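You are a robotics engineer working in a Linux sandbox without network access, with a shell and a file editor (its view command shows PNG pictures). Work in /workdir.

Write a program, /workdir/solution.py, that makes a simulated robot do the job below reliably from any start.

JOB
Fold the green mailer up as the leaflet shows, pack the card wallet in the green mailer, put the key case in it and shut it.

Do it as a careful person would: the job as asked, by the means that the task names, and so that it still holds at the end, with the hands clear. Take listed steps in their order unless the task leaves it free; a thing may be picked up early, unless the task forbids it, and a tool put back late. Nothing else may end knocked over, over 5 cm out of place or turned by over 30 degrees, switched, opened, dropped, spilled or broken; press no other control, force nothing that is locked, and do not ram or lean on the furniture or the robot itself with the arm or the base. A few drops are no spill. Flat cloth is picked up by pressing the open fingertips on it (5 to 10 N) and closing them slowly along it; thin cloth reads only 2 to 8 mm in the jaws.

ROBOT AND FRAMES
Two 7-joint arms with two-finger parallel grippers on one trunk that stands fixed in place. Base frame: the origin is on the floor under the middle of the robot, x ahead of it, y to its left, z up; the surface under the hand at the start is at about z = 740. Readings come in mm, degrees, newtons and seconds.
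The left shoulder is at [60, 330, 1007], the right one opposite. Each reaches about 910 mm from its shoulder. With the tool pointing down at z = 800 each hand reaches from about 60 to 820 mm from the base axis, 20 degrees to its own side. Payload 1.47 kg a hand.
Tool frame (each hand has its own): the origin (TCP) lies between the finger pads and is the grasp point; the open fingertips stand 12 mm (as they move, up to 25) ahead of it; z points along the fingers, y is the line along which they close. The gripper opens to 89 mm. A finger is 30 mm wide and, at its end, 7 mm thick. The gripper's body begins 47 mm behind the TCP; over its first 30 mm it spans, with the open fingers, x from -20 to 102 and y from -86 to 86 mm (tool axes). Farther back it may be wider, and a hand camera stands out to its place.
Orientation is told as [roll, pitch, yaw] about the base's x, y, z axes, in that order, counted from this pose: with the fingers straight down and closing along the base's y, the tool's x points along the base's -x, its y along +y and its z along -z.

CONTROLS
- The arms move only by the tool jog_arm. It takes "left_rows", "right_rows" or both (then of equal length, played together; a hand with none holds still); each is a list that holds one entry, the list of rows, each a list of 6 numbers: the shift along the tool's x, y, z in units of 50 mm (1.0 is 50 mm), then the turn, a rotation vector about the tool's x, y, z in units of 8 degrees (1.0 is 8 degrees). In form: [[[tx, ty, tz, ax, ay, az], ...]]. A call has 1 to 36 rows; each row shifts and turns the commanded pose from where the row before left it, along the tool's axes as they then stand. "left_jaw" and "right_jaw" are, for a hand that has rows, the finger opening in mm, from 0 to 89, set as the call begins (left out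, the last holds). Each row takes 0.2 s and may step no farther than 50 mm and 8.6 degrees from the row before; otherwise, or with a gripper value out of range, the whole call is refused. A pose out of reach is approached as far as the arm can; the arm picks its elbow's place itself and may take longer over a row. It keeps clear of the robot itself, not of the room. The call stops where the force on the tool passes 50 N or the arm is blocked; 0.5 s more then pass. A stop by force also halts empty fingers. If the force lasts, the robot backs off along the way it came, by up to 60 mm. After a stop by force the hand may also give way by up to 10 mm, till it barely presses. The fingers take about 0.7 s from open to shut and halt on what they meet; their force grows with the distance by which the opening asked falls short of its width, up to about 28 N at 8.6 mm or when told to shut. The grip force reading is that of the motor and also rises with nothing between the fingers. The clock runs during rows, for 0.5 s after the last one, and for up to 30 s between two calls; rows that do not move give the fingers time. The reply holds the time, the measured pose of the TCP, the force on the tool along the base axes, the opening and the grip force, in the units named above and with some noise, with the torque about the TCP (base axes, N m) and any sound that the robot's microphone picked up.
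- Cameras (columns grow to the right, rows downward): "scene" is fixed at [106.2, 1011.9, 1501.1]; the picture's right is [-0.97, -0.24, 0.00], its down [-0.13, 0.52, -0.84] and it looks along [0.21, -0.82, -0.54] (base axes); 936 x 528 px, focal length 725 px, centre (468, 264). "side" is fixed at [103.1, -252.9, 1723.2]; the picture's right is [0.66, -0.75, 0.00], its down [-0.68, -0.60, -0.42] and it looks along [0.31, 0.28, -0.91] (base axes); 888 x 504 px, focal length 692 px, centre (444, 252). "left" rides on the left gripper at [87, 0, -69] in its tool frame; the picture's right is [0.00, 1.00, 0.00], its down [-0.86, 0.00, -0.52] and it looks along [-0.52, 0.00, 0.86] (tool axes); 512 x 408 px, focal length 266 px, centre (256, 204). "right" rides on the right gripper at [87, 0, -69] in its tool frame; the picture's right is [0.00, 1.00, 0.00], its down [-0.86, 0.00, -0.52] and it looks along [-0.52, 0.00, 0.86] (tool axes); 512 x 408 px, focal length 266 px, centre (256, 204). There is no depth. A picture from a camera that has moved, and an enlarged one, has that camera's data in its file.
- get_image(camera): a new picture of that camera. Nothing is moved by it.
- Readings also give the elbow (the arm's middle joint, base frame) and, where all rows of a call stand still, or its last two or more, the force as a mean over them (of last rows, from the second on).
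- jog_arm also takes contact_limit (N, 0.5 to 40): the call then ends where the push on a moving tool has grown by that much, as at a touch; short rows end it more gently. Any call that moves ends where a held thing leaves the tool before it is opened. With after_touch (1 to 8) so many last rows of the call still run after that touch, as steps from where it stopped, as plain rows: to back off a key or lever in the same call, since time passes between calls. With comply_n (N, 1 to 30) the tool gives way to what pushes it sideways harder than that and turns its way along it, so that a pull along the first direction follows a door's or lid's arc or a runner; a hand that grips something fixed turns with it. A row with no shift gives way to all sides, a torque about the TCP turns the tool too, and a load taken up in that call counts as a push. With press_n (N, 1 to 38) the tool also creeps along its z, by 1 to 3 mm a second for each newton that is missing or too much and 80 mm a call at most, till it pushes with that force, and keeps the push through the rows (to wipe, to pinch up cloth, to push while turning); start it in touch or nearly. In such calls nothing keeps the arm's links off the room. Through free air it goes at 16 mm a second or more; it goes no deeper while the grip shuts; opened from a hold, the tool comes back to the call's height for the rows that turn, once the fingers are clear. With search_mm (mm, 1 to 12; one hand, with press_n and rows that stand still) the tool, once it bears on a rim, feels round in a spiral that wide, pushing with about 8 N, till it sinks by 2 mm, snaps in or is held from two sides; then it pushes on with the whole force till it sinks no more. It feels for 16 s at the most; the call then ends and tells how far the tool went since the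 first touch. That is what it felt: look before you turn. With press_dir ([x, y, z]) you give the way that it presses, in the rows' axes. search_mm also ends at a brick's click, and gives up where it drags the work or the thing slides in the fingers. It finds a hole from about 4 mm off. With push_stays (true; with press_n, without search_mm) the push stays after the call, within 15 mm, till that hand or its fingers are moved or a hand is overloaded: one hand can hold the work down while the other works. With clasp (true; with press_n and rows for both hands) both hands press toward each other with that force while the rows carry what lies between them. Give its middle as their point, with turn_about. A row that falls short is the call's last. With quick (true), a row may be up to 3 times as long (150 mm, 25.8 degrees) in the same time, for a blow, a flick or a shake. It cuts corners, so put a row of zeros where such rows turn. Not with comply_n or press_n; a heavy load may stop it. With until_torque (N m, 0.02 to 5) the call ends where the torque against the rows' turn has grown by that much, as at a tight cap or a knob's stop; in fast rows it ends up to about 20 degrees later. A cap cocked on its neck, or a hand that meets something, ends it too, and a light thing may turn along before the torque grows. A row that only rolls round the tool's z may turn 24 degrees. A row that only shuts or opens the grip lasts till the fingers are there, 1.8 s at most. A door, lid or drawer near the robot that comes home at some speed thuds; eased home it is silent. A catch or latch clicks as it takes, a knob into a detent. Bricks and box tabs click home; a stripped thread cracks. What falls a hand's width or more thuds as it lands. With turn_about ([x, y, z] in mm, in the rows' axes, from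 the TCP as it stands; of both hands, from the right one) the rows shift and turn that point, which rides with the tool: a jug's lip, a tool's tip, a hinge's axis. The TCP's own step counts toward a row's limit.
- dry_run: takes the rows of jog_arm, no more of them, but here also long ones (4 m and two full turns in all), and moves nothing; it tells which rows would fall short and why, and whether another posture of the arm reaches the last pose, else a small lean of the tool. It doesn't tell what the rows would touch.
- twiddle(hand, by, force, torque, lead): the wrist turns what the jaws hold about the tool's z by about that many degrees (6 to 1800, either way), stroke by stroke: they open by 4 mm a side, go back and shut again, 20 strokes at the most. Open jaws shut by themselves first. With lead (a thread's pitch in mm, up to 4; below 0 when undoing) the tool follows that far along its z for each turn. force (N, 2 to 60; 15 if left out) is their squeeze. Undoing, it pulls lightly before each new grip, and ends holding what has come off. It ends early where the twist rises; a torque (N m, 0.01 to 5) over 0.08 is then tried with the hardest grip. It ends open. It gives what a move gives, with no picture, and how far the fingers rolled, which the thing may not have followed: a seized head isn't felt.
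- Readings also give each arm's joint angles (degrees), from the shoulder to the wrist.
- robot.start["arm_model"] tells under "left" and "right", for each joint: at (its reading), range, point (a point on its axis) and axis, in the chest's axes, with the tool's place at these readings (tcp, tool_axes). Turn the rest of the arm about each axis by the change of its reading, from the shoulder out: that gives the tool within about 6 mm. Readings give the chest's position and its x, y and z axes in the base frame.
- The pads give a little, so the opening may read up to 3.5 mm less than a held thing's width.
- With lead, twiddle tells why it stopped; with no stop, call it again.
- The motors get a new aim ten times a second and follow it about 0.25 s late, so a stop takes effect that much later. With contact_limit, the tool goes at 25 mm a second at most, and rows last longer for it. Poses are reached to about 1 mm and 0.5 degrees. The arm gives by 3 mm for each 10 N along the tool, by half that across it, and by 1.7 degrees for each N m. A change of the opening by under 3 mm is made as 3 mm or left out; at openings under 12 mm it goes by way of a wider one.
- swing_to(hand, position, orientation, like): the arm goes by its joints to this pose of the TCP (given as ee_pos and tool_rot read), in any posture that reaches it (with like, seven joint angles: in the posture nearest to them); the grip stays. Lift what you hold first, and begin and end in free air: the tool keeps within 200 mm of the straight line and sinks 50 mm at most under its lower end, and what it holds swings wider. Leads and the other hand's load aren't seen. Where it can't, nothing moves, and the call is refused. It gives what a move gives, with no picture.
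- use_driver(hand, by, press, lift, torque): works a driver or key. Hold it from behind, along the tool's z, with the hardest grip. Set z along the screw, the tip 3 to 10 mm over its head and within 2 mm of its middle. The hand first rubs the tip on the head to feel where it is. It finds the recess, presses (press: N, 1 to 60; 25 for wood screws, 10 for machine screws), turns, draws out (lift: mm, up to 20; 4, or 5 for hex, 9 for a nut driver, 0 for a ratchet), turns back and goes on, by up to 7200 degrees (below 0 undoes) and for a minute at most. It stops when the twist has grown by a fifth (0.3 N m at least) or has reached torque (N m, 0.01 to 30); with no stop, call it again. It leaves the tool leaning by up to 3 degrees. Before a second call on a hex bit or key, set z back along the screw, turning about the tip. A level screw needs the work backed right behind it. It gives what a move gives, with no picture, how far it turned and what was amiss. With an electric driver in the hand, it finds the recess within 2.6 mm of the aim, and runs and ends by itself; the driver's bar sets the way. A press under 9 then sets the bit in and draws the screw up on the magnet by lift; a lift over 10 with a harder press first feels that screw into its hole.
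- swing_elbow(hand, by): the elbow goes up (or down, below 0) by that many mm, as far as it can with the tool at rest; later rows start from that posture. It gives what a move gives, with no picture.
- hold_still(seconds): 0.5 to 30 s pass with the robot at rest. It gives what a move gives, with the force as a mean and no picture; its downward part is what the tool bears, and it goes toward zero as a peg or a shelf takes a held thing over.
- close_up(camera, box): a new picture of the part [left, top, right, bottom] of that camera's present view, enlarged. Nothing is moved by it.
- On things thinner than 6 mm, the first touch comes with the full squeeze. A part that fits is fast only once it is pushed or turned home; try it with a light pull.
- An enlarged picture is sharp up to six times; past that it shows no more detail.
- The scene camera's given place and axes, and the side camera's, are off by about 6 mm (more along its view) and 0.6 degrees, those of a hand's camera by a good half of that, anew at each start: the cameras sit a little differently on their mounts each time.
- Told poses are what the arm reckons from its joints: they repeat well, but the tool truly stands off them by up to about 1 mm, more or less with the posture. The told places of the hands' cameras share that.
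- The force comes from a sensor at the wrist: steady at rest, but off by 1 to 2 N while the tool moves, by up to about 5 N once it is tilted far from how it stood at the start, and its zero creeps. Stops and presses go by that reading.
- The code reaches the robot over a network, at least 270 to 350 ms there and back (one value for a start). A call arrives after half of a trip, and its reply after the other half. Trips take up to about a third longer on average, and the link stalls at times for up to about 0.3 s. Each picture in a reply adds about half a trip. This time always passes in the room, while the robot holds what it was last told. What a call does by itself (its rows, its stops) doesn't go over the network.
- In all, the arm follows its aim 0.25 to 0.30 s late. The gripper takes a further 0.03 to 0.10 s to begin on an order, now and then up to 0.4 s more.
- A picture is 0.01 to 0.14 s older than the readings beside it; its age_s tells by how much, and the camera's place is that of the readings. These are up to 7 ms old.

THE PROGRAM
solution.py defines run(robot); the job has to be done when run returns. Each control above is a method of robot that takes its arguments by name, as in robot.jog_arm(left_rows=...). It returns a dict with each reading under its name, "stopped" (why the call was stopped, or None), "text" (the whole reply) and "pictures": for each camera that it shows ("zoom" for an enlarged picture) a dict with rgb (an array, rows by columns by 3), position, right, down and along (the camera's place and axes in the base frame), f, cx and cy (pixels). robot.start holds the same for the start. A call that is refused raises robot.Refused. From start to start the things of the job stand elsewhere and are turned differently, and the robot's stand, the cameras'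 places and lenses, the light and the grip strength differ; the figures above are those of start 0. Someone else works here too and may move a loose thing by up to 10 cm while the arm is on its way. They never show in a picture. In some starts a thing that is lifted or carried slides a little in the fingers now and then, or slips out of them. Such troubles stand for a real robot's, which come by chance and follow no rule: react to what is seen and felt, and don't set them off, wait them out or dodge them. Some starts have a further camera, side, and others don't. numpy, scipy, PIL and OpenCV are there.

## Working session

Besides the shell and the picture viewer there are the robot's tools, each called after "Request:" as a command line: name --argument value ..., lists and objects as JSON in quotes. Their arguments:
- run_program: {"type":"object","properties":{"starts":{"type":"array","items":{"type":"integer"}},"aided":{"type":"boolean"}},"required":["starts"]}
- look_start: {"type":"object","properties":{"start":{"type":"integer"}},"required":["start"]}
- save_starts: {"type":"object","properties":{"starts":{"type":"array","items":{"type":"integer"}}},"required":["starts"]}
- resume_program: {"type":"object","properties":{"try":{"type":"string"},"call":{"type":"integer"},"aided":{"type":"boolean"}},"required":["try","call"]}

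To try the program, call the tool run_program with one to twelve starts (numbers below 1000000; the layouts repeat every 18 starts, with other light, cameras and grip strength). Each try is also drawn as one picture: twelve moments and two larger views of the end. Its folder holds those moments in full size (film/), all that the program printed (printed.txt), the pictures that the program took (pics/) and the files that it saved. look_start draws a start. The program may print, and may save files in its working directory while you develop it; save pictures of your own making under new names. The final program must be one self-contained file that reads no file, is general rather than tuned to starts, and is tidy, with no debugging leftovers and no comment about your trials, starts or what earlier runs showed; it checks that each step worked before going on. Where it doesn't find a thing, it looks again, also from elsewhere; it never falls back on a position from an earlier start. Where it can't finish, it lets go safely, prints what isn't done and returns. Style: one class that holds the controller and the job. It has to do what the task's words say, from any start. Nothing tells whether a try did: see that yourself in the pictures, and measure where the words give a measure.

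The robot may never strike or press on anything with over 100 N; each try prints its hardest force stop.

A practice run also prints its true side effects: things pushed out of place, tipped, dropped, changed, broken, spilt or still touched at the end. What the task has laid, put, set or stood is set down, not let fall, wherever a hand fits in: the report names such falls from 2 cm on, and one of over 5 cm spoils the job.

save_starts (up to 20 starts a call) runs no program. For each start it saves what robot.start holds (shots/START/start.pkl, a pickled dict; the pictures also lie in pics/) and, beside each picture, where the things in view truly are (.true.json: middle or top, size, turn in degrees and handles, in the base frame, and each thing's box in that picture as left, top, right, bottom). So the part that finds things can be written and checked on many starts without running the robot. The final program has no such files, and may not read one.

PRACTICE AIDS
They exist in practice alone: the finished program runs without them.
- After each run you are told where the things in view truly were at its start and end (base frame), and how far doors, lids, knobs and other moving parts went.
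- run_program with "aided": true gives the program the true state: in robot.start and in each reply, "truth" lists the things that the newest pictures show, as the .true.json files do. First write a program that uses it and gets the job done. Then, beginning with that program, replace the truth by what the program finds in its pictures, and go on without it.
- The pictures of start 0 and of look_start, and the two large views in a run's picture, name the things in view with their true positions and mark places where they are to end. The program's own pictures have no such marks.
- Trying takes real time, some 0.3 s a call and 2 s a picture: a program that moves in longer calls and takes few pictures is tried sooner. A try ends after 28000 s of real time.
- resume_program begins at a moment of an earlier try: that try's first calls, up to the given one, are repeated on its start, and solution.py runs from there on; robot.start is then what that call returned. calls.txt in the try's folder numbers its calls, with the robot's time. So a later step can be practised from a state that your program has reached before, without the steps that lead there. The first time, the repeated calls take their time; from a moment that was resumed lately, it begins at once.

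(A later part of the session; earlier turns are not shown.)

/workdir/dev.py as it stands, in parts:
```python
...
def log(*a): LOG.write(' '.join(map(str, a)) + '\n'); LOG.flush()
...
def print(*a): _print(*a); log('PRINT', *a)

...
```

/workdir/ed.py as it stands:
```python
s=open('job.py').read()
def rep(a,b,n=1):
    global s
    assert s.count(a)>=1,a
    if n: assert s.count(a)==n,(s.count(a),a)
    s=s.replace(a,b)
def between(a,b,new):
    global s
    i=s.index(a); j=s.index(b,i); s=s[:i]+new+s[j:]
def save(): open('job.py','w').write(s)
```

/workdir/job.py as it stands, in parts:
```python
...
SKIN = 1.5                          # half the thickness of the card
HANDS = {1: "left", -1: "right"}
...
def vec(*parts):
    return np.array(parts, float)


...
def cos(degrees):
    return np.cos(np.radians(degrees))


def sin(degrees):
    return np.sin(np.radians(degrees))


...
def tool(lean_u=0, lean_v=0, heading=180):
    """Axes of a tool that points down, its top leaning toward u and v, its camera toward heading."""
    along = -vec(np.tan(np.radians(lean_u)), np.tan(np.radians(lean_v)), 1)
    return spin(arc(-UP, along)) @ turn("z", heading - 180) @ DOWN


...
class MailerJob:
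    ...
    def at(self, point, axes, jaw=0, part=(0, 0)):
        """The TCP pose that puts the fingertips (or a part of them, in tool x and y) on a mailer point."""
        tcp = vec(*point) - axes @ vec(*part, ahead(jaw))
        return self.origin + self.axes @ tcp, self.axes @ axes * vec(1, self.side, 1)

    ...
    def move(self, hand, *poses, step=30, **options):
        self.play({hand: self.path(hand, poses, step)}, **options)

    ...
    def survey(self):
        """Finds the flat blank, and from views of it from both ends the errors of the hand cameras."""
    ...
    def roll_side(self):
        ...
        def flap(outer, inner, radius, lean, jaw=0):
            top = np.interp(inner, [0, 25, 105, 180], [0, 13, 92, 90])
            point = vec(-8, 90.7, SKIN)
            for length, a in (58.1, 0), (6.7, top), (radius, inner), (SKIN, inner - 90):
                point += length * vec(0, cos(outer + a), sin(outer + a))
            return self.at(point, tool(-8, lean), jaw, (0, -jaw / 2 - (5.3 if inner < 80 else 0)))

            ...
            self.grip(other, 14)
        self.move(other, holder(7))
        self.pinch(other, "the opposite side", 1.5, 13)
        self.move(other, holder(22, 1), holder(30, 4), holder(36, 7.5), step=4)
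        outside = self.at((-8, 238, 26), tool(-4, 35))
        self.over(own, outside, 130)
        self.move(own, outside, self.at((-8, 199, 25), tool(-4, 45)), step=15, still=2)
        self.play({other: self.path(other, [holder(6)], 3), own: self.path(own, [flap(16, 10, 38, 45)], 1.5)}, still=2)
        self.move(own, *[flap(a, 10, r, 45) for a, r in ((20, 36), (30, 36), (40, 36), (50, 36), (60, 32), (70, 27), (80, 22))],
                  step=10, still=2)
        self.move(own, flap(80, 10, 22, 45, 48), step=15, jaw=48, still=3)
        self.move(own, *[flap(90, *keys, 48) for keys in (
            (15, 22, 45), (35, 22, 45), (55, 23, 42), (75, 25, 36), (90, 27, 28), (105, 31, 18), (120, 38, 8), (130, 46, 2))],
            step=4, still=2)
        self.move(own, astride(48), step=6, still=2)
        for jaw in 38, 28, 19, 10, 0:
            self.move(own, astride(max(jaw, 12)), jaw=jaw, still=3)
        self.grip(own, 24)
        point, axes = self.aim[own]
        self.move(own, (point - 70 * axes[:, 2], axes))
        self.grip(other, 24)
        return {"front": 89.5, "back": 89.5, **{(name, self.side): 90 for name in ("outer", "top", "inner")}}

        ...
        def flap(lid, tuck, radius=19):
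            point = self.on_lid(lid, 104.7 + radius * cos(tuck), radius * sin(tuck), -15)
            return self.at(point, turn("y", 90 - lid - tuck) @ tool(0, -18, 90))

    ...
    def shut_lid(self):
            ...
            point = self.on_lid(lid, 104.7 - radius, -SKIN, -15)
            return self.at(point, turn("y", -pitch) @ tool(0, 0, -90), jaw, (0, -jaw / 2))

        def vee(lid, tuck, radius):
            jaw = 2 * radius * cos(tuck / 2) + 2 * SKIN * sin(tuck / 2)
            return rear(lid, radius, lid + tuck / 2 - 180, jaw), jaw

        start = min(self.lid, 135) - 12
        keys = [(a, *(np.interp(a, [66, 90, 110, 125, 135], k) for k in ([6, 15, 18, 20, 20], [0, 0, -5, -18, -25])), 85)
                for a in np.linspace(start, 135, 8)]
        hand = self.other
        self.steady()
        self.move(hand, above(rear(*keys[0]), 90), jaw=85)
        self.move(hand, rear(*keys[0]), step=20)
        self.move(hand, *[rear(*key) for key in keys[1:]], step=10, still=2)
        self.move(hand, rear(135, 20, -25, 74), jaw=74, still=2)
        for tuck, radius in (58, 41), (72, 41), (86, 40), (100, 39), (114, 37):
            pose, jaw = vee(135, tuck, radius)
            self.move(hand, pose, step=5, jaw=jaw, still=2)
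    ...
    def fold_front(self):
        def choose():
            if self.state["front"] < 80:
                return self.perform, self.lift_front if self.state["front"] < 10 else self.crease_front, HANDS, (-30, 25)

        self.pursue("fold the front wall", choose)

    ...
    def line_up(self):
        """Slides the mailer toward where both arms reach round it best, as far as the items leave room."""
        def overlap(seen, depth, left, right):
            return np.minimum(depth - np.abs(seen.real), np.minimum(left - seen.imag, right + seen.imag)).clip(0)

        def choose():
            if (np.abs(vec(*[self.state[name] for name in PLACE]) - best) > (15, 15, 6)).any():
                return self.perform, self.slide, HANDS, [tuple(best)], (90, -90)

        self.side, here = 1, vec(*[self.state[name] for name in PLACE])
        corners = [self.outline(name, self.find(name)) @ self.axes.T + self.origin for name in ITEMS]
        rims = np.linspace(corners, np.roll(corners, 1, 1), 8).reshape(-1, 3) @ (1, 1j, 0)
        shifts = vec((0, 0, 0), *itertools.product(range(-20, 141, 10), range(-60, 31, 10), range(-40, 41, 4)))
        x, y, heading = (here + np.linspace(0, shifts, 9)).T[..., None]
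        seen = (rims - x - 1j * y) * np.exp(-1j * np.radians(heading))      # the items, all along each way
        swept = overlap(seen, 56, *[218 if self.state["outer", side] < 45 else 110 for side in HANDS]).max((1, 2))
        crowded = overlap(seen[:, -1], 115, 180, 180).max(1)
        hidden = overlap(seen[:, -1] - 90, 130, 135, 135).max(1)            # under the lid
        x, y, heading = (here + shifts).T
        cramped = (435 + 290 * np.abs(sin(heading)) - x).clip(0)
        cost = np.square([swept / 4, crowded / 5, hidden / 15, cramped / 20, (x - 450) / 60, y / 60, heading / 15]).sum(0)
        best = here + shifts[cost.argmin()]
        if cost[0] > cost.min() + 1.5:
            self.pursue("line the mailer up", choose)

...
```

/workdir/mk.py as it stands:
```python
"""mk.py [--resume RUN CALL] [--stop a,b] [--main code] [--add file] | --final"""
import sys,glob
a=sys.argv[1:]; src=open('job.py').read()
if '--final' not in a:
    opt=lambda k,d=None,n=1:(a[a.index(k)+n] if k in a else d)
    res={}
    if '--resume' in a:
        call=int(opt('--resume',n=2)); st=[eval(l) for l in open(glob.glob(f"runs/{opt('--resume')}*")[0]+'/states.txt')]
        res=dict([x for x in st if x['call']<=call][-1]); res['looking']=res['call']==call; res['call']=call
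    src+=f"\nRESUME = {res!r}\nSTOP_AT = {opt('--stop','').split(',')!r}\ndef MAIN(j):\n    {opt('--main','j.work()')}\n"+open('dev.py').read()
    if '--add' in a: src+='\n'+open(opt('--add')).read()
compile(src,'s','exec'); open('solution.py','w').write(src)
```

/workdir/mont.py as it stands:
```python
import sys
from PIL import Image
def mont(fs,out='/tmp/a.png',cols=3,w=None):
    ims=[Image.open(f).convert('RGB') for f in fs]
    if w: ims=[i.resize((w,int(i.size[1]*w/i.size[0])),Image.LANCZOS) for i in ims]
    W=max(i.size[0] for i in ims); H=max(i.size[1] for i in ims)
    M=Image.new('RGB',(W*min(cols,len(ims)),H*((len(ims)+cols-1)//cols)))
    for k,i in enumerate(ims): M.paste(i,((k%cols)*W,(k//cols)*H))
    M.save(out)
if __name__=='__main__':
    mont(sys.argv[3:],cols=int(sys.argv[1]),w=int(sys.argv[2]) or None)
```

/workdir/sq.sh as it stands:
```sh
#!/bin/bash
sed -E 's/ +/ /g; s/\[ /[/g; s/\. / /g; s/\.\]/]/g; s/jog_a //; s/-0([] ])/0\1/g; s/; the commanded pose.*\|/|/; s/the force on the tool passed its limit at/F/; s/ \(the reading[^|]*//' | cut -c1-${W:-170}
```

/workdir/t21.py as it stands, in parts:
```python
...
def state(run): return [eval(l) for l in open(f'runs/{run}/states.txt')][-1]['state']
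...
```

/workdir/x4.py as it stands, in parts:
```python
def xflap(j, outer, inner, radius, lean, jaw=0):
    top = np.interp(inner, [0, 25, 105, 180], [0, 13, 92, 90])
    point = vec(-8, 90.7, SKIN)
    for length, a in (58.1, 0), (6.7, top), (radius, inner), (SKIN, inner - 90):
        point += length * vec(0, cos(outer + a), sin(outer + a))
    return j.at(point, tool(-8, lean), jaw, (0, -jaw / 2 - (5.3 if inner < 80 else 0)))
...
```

```bash
cd /workdir && grep -vE "MOVED|close t0|get_i" runs/067_start50/log.txt | W=150 ./sq.sh; python3 -c "
import cv2,numpy as np
cv2.imwrite('/tmp/a.png',np.vstack([cv2.imread(f'runs/067_start50/x_{k}.png') for k in (7,8,9)]))"
```

```text
300 t880 l[-7.1 106.7 67.1]F[0 3 0]w48 | li6 lt9 lo90 lw-6
X (15, 22, 45) 47.9 0.0
301 t882 l[-6.9 98.4 64.4]F[0 4 3]w48 | li11 lt22
X (35, 22, 45) 48.5 0.6
302 t884 l[-7 90.6 60.3]F[0 4 3]w48 | lt44
X (55, 23, 42) 48.5 0.2
303 t886 l[-7.1 85.8 53.9]F[1 3 3]w48 | lt70
X (75, 25, 36) 48.5 0.0
304 t888 l[-7.8 78.8 51.6]F[0 2 2]w48 | li8 lt83
X (90, 27, 28) 47.9 0.1
311 t893 l[-7.6 76.6 45.7]F[0 1 2]w48 | lt97
X (105, 31, 18) 47.9 0.3
312 t895 l[-7.4 74.6 38.2]F[0 1 3]w48 | li20 lt99
X (120, 38, 8) 47.9 0.8
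313 t897 l[-7.9 71.8 29.8]F[0 0 2]w48 | li29
X (130, 46, 2) 47.9 0.2
320 t902 l[-8 69.9 12.9]F[0 -1 1]w48 | li40
X 48.5 0.6
327 t908 l[-7.9 75.6 13 ]F[0 1 0]w37 | li50
X 36.7 2.1
328 t910 l[-8.1 79.4 13.1]F[0 1 1]w28 | li60
X 28.1 1.6
real 77 from 22:04:15
```

View /tmp/a.png

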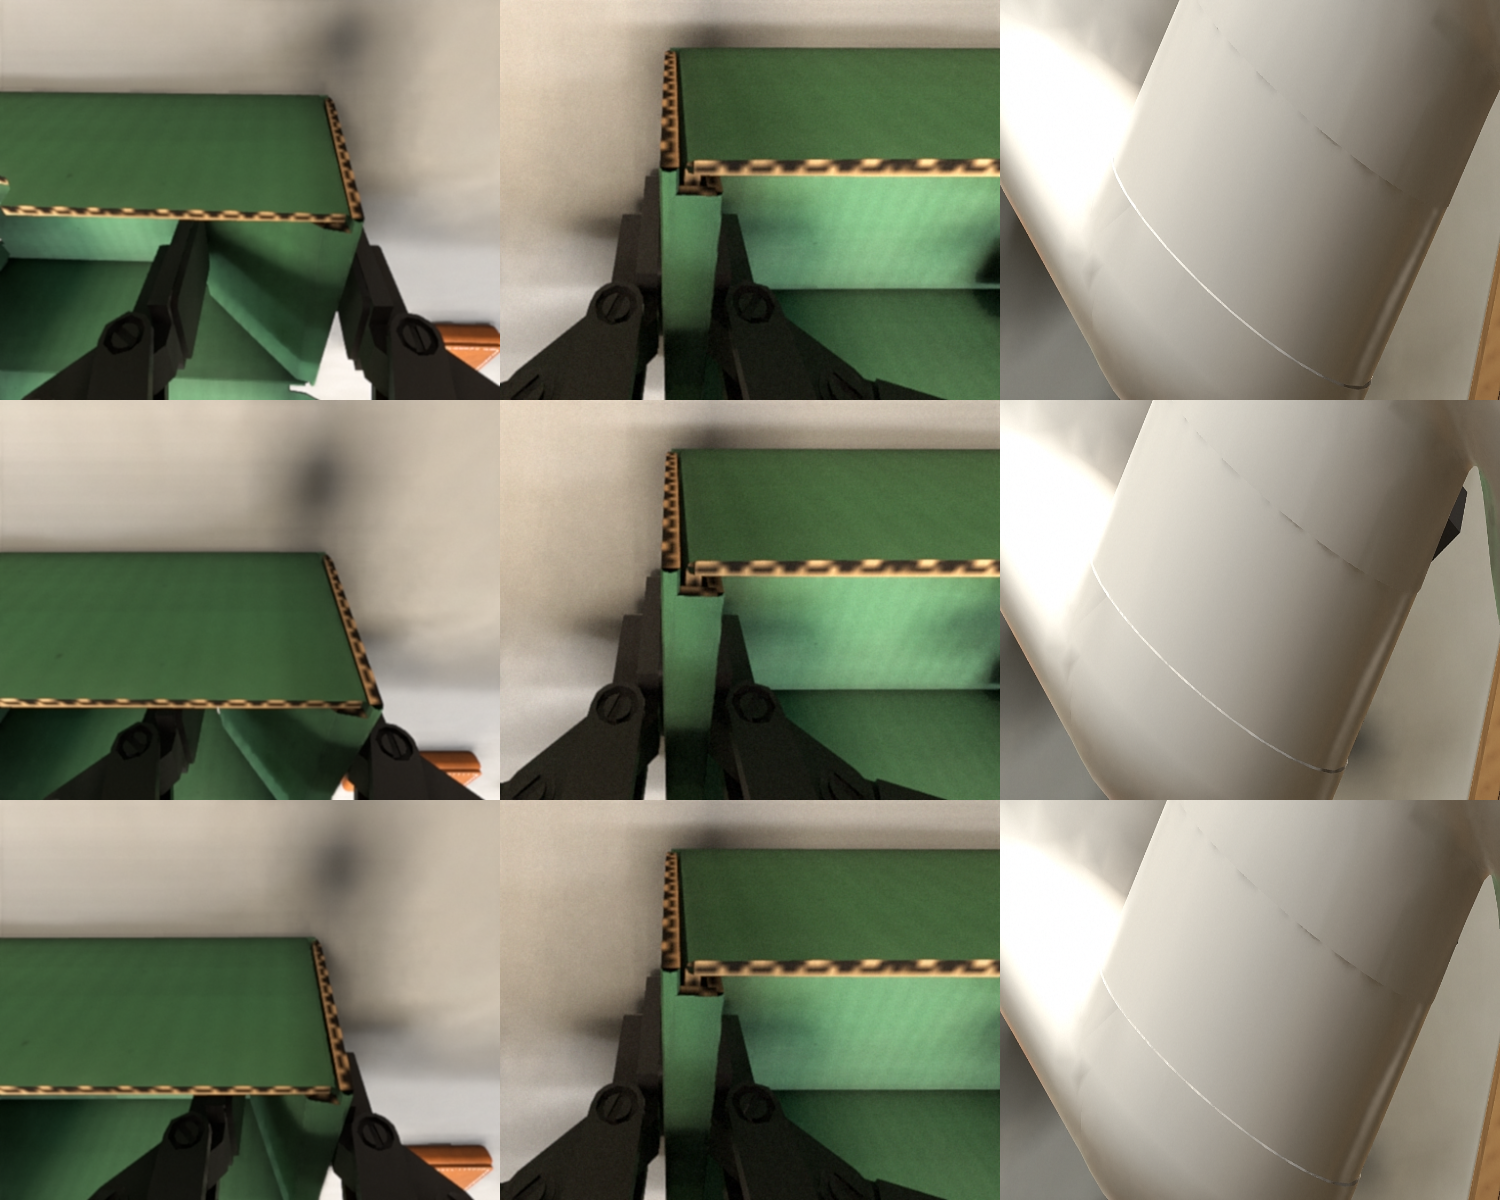

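```bash
cd /workdir && cat >> x4.py <<'EOF'
KEYS=((15, 22, 45), (35, 22, 45), (55, 23, 42), (75, 25, 36), (90, 27, 28), (105, 31, 18), (120, 38, 8), (130, 46, 2))
def xq(j, groups):
    j.survey(); j.side=1; own='left'
    for g in groups:
        j.move(own, *[xflap(j,90,*KEYS[k],48) for k in g], step=4, still=2); log('X',g,j.now['left_width'],j.now['left_grip_force'])
    j.move(own, j.at((-8, 93.5 - 24, 14), tool(-8, 0), 48), step=6, still=2); log('X',j.now['left_width'],j.now['left_grip_force'])
    for jaw in 38,28:
        j.move(own, j.at((-8, 93.5 - jaw/2, 14), tool(-8, 0), jaw), jaw=jaw, still=3); log('X',j.now['left_width'],j.now['left_grip_force'])
EOF
python3 mk.py --resume 066_start50 297 --add x4.py --main "xq(j,[range(6),[6],[7]])"
```

```text
(no output)
```

Request:
resume_program --try "066_start50" --call 297 --aided true

```text
start 50: the program ran to its end; ended at 893 s after 8 calls; force stops 0; side effects: mailer right side is still touched; mailer right inner is still touched; mailer left side is still touched; mailer left inner is still touched; picture: runs/068_start50/film.png
truly, at the start (base frame, mm): green mailer middle [418.0, -25.0, 741.0], turned -103.0 degrees; card wallet middle [575.0, 175.0, 748.0], turned 4.0 degrees; green mailer inside top [422.0, -26.0, 743.0], turned -103.0 degrees; key case middle [648.0, -266.0, 748.0], turned -94.0 degrees; green mailer left inner wall middle [459.0, 154.0, 741.0], turned to 0.0 degrees (shut 90.0, open 0.0); green mailer left wall top middle [452.0, 123.0, 741.0], turned to 0.0 degrees (shut 90.0, open 0.0); green mailer left outer wall middle [445.0, 92.0, 741.0], turned to -0.0 degrees (shut 90.0, open 0.0); green mailer left front ear middle [363.0, 101.0, 741.0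], turned to -0.0 degrees (shut 90.0, open 0.0); green mailer left back ear middle [522.0, 65.0, 741.0], turned to 0.0 degrees (shut 90.0, open 0.0); pin knob middle [430.0, 328.0, 749.0], turned 90.0 degrees; leather jaw cover middle [515.0, 325.0, 751.0], turned -102.0 degrees; green mailer front wall middle [337.0, -7.0, 741.0], turned to 0.0 degrees (shut 90.0, open 0.0); green mailer right lid wing middle [556.0, -160.0, 741.0], turned to 0.0 degrees (shut 90.0, open 0.0); green mailer left lid wing middle [601.0, 36.0, 741.0], turned to 0.0 degrees (shut 90.0, open 0.0); green mailer back wall middle [499.0, -44.0, 741.0], turned to -0.0 degrees (shut 90.0, open 0.0); thread reel middle [610.0, 315.0, 764.0], turned -90.0 degrees
truly, at the end (base frame, mm): green mailer middle [431.0, -16.0, 742.0], turned -88.0 degrees; card wallet middle [575.0, 175.0, 748.0], turned 4.0 degrees; green mailer inside top [435.0, -16.0, 743.0], turned -88.0 degrees; key case middle [648.0, -266.0, 748.0], turned -94.0 degrees; green mailer right inner wall middle [435.0, -100.0, 771.0], turned to 92.6 degrees (shut 90.0, open 0.0); green mailer right outer wall middle [435.0, -107.0, 771.0], turned to 90.0 degrees (shut 90.0, open 0.0); green mailer left inner wall middle [428.0, 58.0, 772.0], turned to 60.0 degrees (shut 90.0, open 0.0); green mailer left outer wall middle [427.0, 75.0, 771.0], turned to 89.4 degrees (shut 90.0, open 0.0); green mailer left front ear middle [396.0, 70.0, 770.0], turned to 89.4 degrees (shut 90.0, open 0.0); green mailer left wall top middle [427.0, 72.0, 799.0], turned to 98.4 degrees (shut 90.0, open 0.0); green mailer right wall top middle [435.0, -103.0, 800.0], turned to 87.9 degrees (shut 90.0, open 0.0); green mailer right back ear middle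 [466.0, -102.0, 770.0], turned to 89.5 degrees (shut 90.0, open 0.0); green mailer right front ear middle [404.0, -105.0, 770.0], turned to 89.5 degrees (shut 90.0, open 0.0); green mailer left back ear middle [459.0, 73.0, 770.0], turned to 89.4 degrees (shut 90.0, open 0.0); green mailer front wall middle [376.0, -19.0, 770.0], turned to 88.6 degrees (shut 90.0, open 0.0); green mailer back wall middle [486.0, -14.0, 771.0], turned to 88.0 degrees (shut 90.0, open 0.0)
truly, parts that move: green mailer left inner wall turns from 90 (shut) to 0 (open) degrees: 0 at the start, 0 to 60 on the way, 60 at the end; green mailer left wall top turns from 90 (shut) to 0 (open) degrees: 0 at the start, 0 to 99.3 on the way, 98.4 at the end; green mailer left outer wall turns from 90 (shut) to 0 (open) degrees: -0 at the start, -0 to 90.4 on the way, 89.4 at the end; green mailer left front ear turns from 90 (shut) to 0 (open) degrees: -0 at the start, -0 to 90.1 on the way, 89.4 at the end; green mailer left back ear turns from 90 (shut) to 0 (open) degrees: 0 at the start, 0 to 90 on the way, 89.4 at the end; green mailer front wall turns from 90 (shut) to 0 (open) degrees: 0 at the start, 0 to 88.6 on the way, 88.6 at the end; green mailer right lid wing turns from 90 (shut) to 0 (open) degrees: 0 at the start, 0 to 0 on the way, 0 at the end; green mailer left lid wing turns from 90 (shut) to 0 (open) degrees: 0 at the start, 0 to 0 on the way, 0 at the end
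```

```bash
cd /workdir && grep -vE "MOVED|close t0|get_i" runs/068_start50/log.txt | W=150 ./sq.sh
```

```text
300 t883 l[-8.3 76.6 45.7]F[0 1 2]w48 | li8 lt98 lo90
X range(0, 6) 48.5 0.1
301 t885 l[-7.5 74.3 38.5]F[0 1 3]w48 | li19
X [6] 47.9 0.0
302 t887 l[-7.9 71.7 30.1]F[1 0 2]w48 | li29
X [7] 47.9 0.5
303 t889 l[-7.8 69.6 13.6]F[0 0 1]w48 | li39
X 48.5 1.0
304 t891 l[-7.7 75.1 13 ]F[0 2 1]w37 | li51
X 37.2 1.7
305 t892 l[-8.3 79.9 13.1]F[0 1 0]w28 | li60
X 28.1 2.2
real 26 from 22:08:19
```

```bash
cd /workdir && python3 mk.py --resume 066_start50 297 --add x4.py --main "xq(j,[range(8)])"
```

```text
(no output)
```

Request:
resume_program --try "066_start50" --call 297 --aided true

```text
start 50: the program ran to its end; ended at 890 s after 6 calls; force stops 0; side effects: mailer right side is still touched; mailer right inner is still touched; mailer left side is still touched; mailer left inner is still touched; picture: runs/069_start50/film.png
truly, at the start (base frame, mm): green mailer middle [418.0, -25.0, 741.0], turned -103.0 degrees; card wallet middle [575.0, 175.0, 748.0], turned 4.0 degrees; green mailer inside top [422.0, -26.0, 743.0], turned -103.0 degrees; key case middle [648.0, -266.0, 748.0], turned -94.0 degrees; green mailer left inner wall middle [459.0, 154.0, 741.0], turned to 0.0 degrees (shut 90.0, open 0.0); green mailer left wall top middle [452.0, 123.0, 741.0], turned to 0.0 degrees (shut 90.0, open 0.0); green mailer left outer wall middle [445.0, 92.0, 741.0], turned to -0.0 degrees (shut 90.0, open 0.0); green mailer left front ear middle [363.0, 101.0, 741.0], turned to -0.0 degrees (shut 90.0, open 0.0); green mailer left back ear middle [522.0, 65.0, 741.0], turned to 0.0 degrees (shut 90.0, open 0.0);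 pin knob middle [430.0, 328.0, 749.0], turned 90.0 degrees; leather jaw cover middle [515.0, 325.0, 751.0], turned -102.0 degrees; green mailer front wall middle [337.0, -7.0, 741.0], turned to 0.0 degrees (shut 90.0, open 0.0); green mailer right lid wing middle [556.0, -160.0, 741.0], turned to 0.0 degrees (shut 90.0, open 0.0); green mailer left lid wing middle [601.0, 36.0, 741.0], turned to 0.0 degrees (shut 90.0, open 0.0); green mailer back wall middle [499.0, -44.0, 741.0], turned to -0.0 degrees (shut 90.0, open 0.0); thread reel middle [610.0, 315.0, 764.0], turned -90.0 degrees
truly, at the end (base frame, mm): green mailer middle [431.0, -16.0, 742.0], turned -87.0 degrees; card wallet middle [575.0, 175.0, 748.0], turned 4.0 degrees; green mailer inside top [435.0, -16.0, 743.0], turned -87.0 degrees; key case middle [648.0, -266.0, 748.0], turned -94.0 degrees; green mailer right inner wall middle [435.0, -101.0, 771.0], turned to 92.6 degrees (shut 90.0, open 0.0); green mailer right outer wall middle [435.0, -107.0, 771.0], turned to 90.0 degrees (shut 90.0, open 0.0); green mailer left inner wall middle [428.0, 58.0, 772.0], turned to 60.9 degrees (shut 90.0, open 0.0); green mailer left outer wall middle [427.0, 74.0, 771.0], turned to 89.6 degrees (shut 90.0, open 0.0); green mailer left front ear middle [396.0, 70.0, 770.0], turned to 89.5 degrees (shut 90.0, open 0.0); green mailer left wall top middle [427.0, 71.0, 800.0], turned to 98.4 degrees (shut 90.0, open 0.0); green mailer right wall top middle [435.0, -104.0, 800.0], turned to 87.9 degrees (shut 90.0, open 0.0); green mailer right back ear middle [466.0, -103.0, 770.0], turned to 89.5 degrees (shut 90.0, open 0.0); green mailer right front ear middle [404.0, -105.0, 770.0], turned to 89.5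 degrees (shut 90.0, open 0.0); green mailer left back ear middle [458.0, 72.0, 771.0], turned to 89.5 degrees (shut 90.0, open 0.0); green mailer front wall middle [376.0, -19.0, 771.0], turned to 88.6 degrees (shut 90.0, open 0.0); green mailer back wall middle [486.0, -14.0, 771.0], turned to 88.0 degrees (shut 90.0, open 0.0)
truly, parts that move: green mailer left inner wall turns from 90 (shut) to 0 (open) degrees: 0 at the start, 0 to 60.9 on the way, 60.9 at the end; green mailer left wall top turns from 90 (shut) to 0 (open) degrees: 0 at the start, 0 to 99.5 on the way, 98.4 at the end; green mailer left outer wall turns from 90 (shut) to 0 (open) degrees: -0 at the start, -0 to 90.4 on the way, 89.6 at the end; green mailer left front ear turns from 90 (shut) to 0 (open) degrees: -0 at the start, -0 to 90 on the way, 89.5 at the end; green mailer left back ear turns from 90 (shut) to 0 (open) degrees: 0 at the start, 0 to 90 on the way, 89.5 at the end; green mailer front wall turns from 90 (shut) to 0 (open) degrees: 0 at the start, 0 to 88.6 on the way, 88.6 at the end; green mailer right lid wing turns from 90 (shut) to 0 (open) degrees: 0 at the start, 0 to 0 on the way, 0 at the end; green mailer left lid wing turns from 90 (shut) to 0 (open) degrees: 0 at the start, 0 to 0 on the way, 0 at the end
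```

```bash
cd /workdir && grep -vE "MOVED|close t0|get_i" runs/069_start50/log.txt | W=150 ./sq.sh
```

```text
300 t884 l[-8.2 71.4 31.8]F[1 0 4]w50 | li30 lt100 lo90
X range(0, 8) 50.3 0.7
301 t886 l[-7.3 69.6 14.7]F[0 2 4]w50 | li44
X 49.6 1.4
302 t888 l[-7.7 74.9 13 ]F[0 0 0]w38 | li50
X 38.4 1.5
303 t890 l[-8.1 80.1 13.1]F[1 1 0]w28 | li61
X 27.5 4.6
real 24 from 22:09:38
```

```bash
cd /workdir && cat > /tmp/e.py <<'EOF'
exec(open('ed.py').read())
rep('''        self.move(own, *[flap(90, *keys, 48) for keys in (
            (15, 22, 45), (35, 22, 45), (55, 23, 42), (75, 25, 36), (90, 27, 28), (105, 31, 18), (120, 38, 8), (130, 46, 2))],
            step=4, still=2)
''','''        for keys in zip((15, 35, 55, 75, 90, 105, 120, 130, 140), (22, 22, 23, 25, 27, 31, 38, 46, 54),
                        (45, 45, 42, 36, 28, 18, 8, 2, 0)):
            self.move(own, flap(90, *keys, 48), step=4, still=2)    # each pause lets the fingertip slip along
''')
save()
EOF
python3 /tmp/e.py; python3 - <<'EOF'
import numpy as np
exec(open('/workdir/job.py').read())
for inner,radius,lean in ((120,38,8),(130,46,2),(140,54,0),(135,53,0)):
    top = np.interp(inner, [0, 25, 105, 180], [0, 13, 92, 90]); point = vec(-8, 90.7, SKIN)
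    for length, a in (58.1, 0), (6.7, top), (radius, inner), (SKIN, inner - 90): point += length * vec(0, cos(90 + a), sin(90 + a))
    print(inner, point.round(1), 'centre v', (point[1]+24).round(1))
EOF
ls runs | head -3; ls runs/001*/pics runs/002*/pics | head -30
```

```text
120 [-8.  50.3 41.7] centre v 74.3
130 [-8.  47.8 31. ] centre v 71.8
140 [-8.  48.1 19.1] centre v 72.1
135 [-8.  45.5 23. ] centre v 69.5
002_start17
003_start13
004_start13
runs/002_start17/pics:
000_left.json
000_left.png
000_right.json
000_right.png
000_scene.json
000_scene.png
000_side.json
000_side.png
001_zoom.json
001_zoom.png
002_zoom.json
002_zoom.png
003_zoom.json
003_zoom.png
004_zoom.json
004_zoom.pngls: cannot access 'runs/001*/pics': No such file or directory
```

```bash
cd /workdir && sed -i 's/105, 120, 130, 140), (22/105, 120, 130, 137), (22/' job.py && python3 mont.py 2 700 runs/002_start17/pics/00[1-4]_zoom.png
```

```text
(no output)
```

View /tmp/a.png

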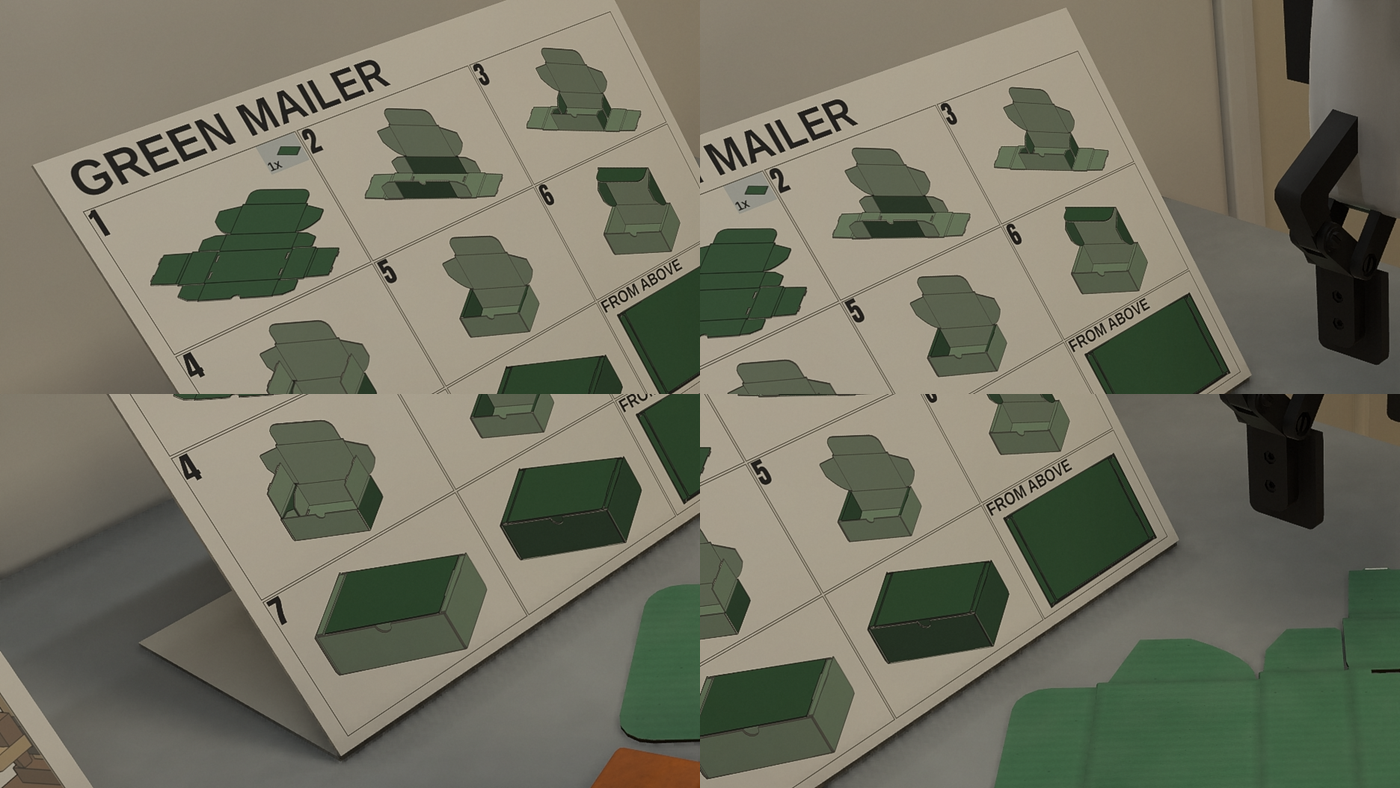

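```bash
cd /workdir && awk 'length>120{print FILENAME": "FNR": "length}' job.py; python3 -m pyflakes job.py 2>&1 | head; grep -n "#" job.py | grep -v "# -----" | cut -c1-170; python3 mock.py 4 2>&1 | tail -2 | cut -c1-200
```

```text
job.py: 965: 128
job.py: 1149: 121
job.py: 1207: 121
job.py: 1260: 122
python3.13: No module named pyflakes
18:HIGH = 300.0                        # height over the table at which the hands swing
19:PLATE = 185.0                       # the fingertips keep this far ahead to clear the robot's base plate
20:REACH = 790.0                       # how far ahead an item can be picked up
21:NEAR = 170.0                        # within this of its middle the mailer may hide or prop up an item
22:SKIN = 1.5                          # half the thickness of the card
24:DOWN = np.diag([-1.0, 1.0, -1.0])   # the tool's axes at zero roll, pitch and yaw
26:# where a hand is out of the other one's way
28:# width, length and thickness; hue, its spread, and the least saturation of the leather
117:# what the pictures are asked: where the mailer lies, its creases' angles, the hand cameras' errors
132:        self.script = None          # while a stroke is rehearsed: each hand's poses
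134:        self.laid = False           # whether the item last carried was set down, and did not slip out
135:        self.post = None            # where the hands stand to watch the mailer, if they do
136:        self.clicks = 0             # heard since a side wall was begun
137:        self.tries = 0              # how often the present stroke has been tried before
138:        self.expected = {}          # the angles at which it should leave the creases
139:        self.seen = {}              # each item's middle, yaw and pitch as last known
313:            if "left the tool" in why and not self.carrying:      # card that only brushed the fingers
681:            for name in plain:                          # small flaps show only once their walls are placed
708:        for saturation in 0.33, 0.5, 0.6, 0.68:         # the higher ones tell leather from wood beside it
725:        size = ITEMS[name][0] - vec(3, 4, 2)            # its edges are rounded
953:        if self.state["outer", -self.side] < 45:        # dragging the ears down squares their walls
970:            self.move(own, flap(90, *keys, 48), step=4, still=2)    # each pause lets the fingertip slip along
1019:        # a propped item is taken toward its raised end, where the walls leave room for the fingers
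1214:        near = 1 if self.state["heading"] > 0 else -1       # the side to which the lid points
1254:        seen = (rims - x - 1j * y) * np.exp(-1j * np.radians(heading))      # the items, all along each way
1257:        hidden = overlap(seen[:, -1] - 90, 130, 135, 135).max(1)            # under the lid
done: the mailer is folded, packed and shut
4 t1074 calls394 cpu18 | crease_front+1: hands3 arms113 | slide+1: ->[441.  26.   1.] | fold_ear-1: fold5 | stroke+1: at[-112.  319.] | stroke-1: at[ 103. -229.]
```

```bash
cd /workdir && cat > /tmp/e.py <<'EOF'
exec(open('ed.py').read())
rep('''        self.move(own, *[flap(a, 10, r, 45) for a, r in ((20, 36), (30, 36), (40, 36), (50, 36), (60, 32), (70, 27), (80, 22))],
                  step=10, still=2)
''','''        self.move(own, *[flap(a, 10, np.interp(a, [50, 60, 80], [36, 32, 22]), 45) for a in range(20, 81, 10)],
                  step=10, still=2)
''')
rep('''        keys = [(a, *(np.interp(a, [66, 90, 110, 125, 135], k) for k in ([6, 15, 18, 20, 20], [0, 0, -5, -18, -25])), 85)
                for a in np.linspace(start, 135, 8)]
''','''        keys = [(a, np.interp(a, [66, 90, 110, 125], [6, 15, 18, 20]),
                 np.interp(a, [90, 110, 125, 135], [0, -5, -18, -25]), 85) for a in np.linspace(start, 135, 8)]
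''')
rep('''            if self.state["front"] < 80:
                return self.perform, self.lift_front if self.state["front"] < 10 else self.crease_front, HANDS, (-30, 25)
''','''            if self.state["front"] < 80:
                stroke = self.lift_front if self.state["front"] < 10 else self.crease_front
                return self.perform, stroke, HANDS, (-30, 25)
''')
rep('''        cost = np.square([swept / 4, crowded / 5, hidden / 15, cramped / 20, (x - 450) / 60, y / 60, heading / 15]).sum(0)
''','''        faults = swept / 4, crowded / 5, hidden / 15, cramped / 20, (x - 450) / 60, y / 60, heading / 15
        cost = np.square(faults).sum(0)
''')
save()
EOF
python3 /tmp/e.py && python3 mock.py 4 2>&1 | tail -2 | cut -c1-200 && python3 mk.py --final && cmp job.py solution.py && cp job.py job_070.py
```

```text
4 t1074 calls394 cpu19 | crease_front+1: hands3 arms113 | slide+1: ->[441.  26.   1.] | fold_ear-1: fold5 | stroke+1: at[-112.  319.] | stroke-1: at[ 103. -229.]
```

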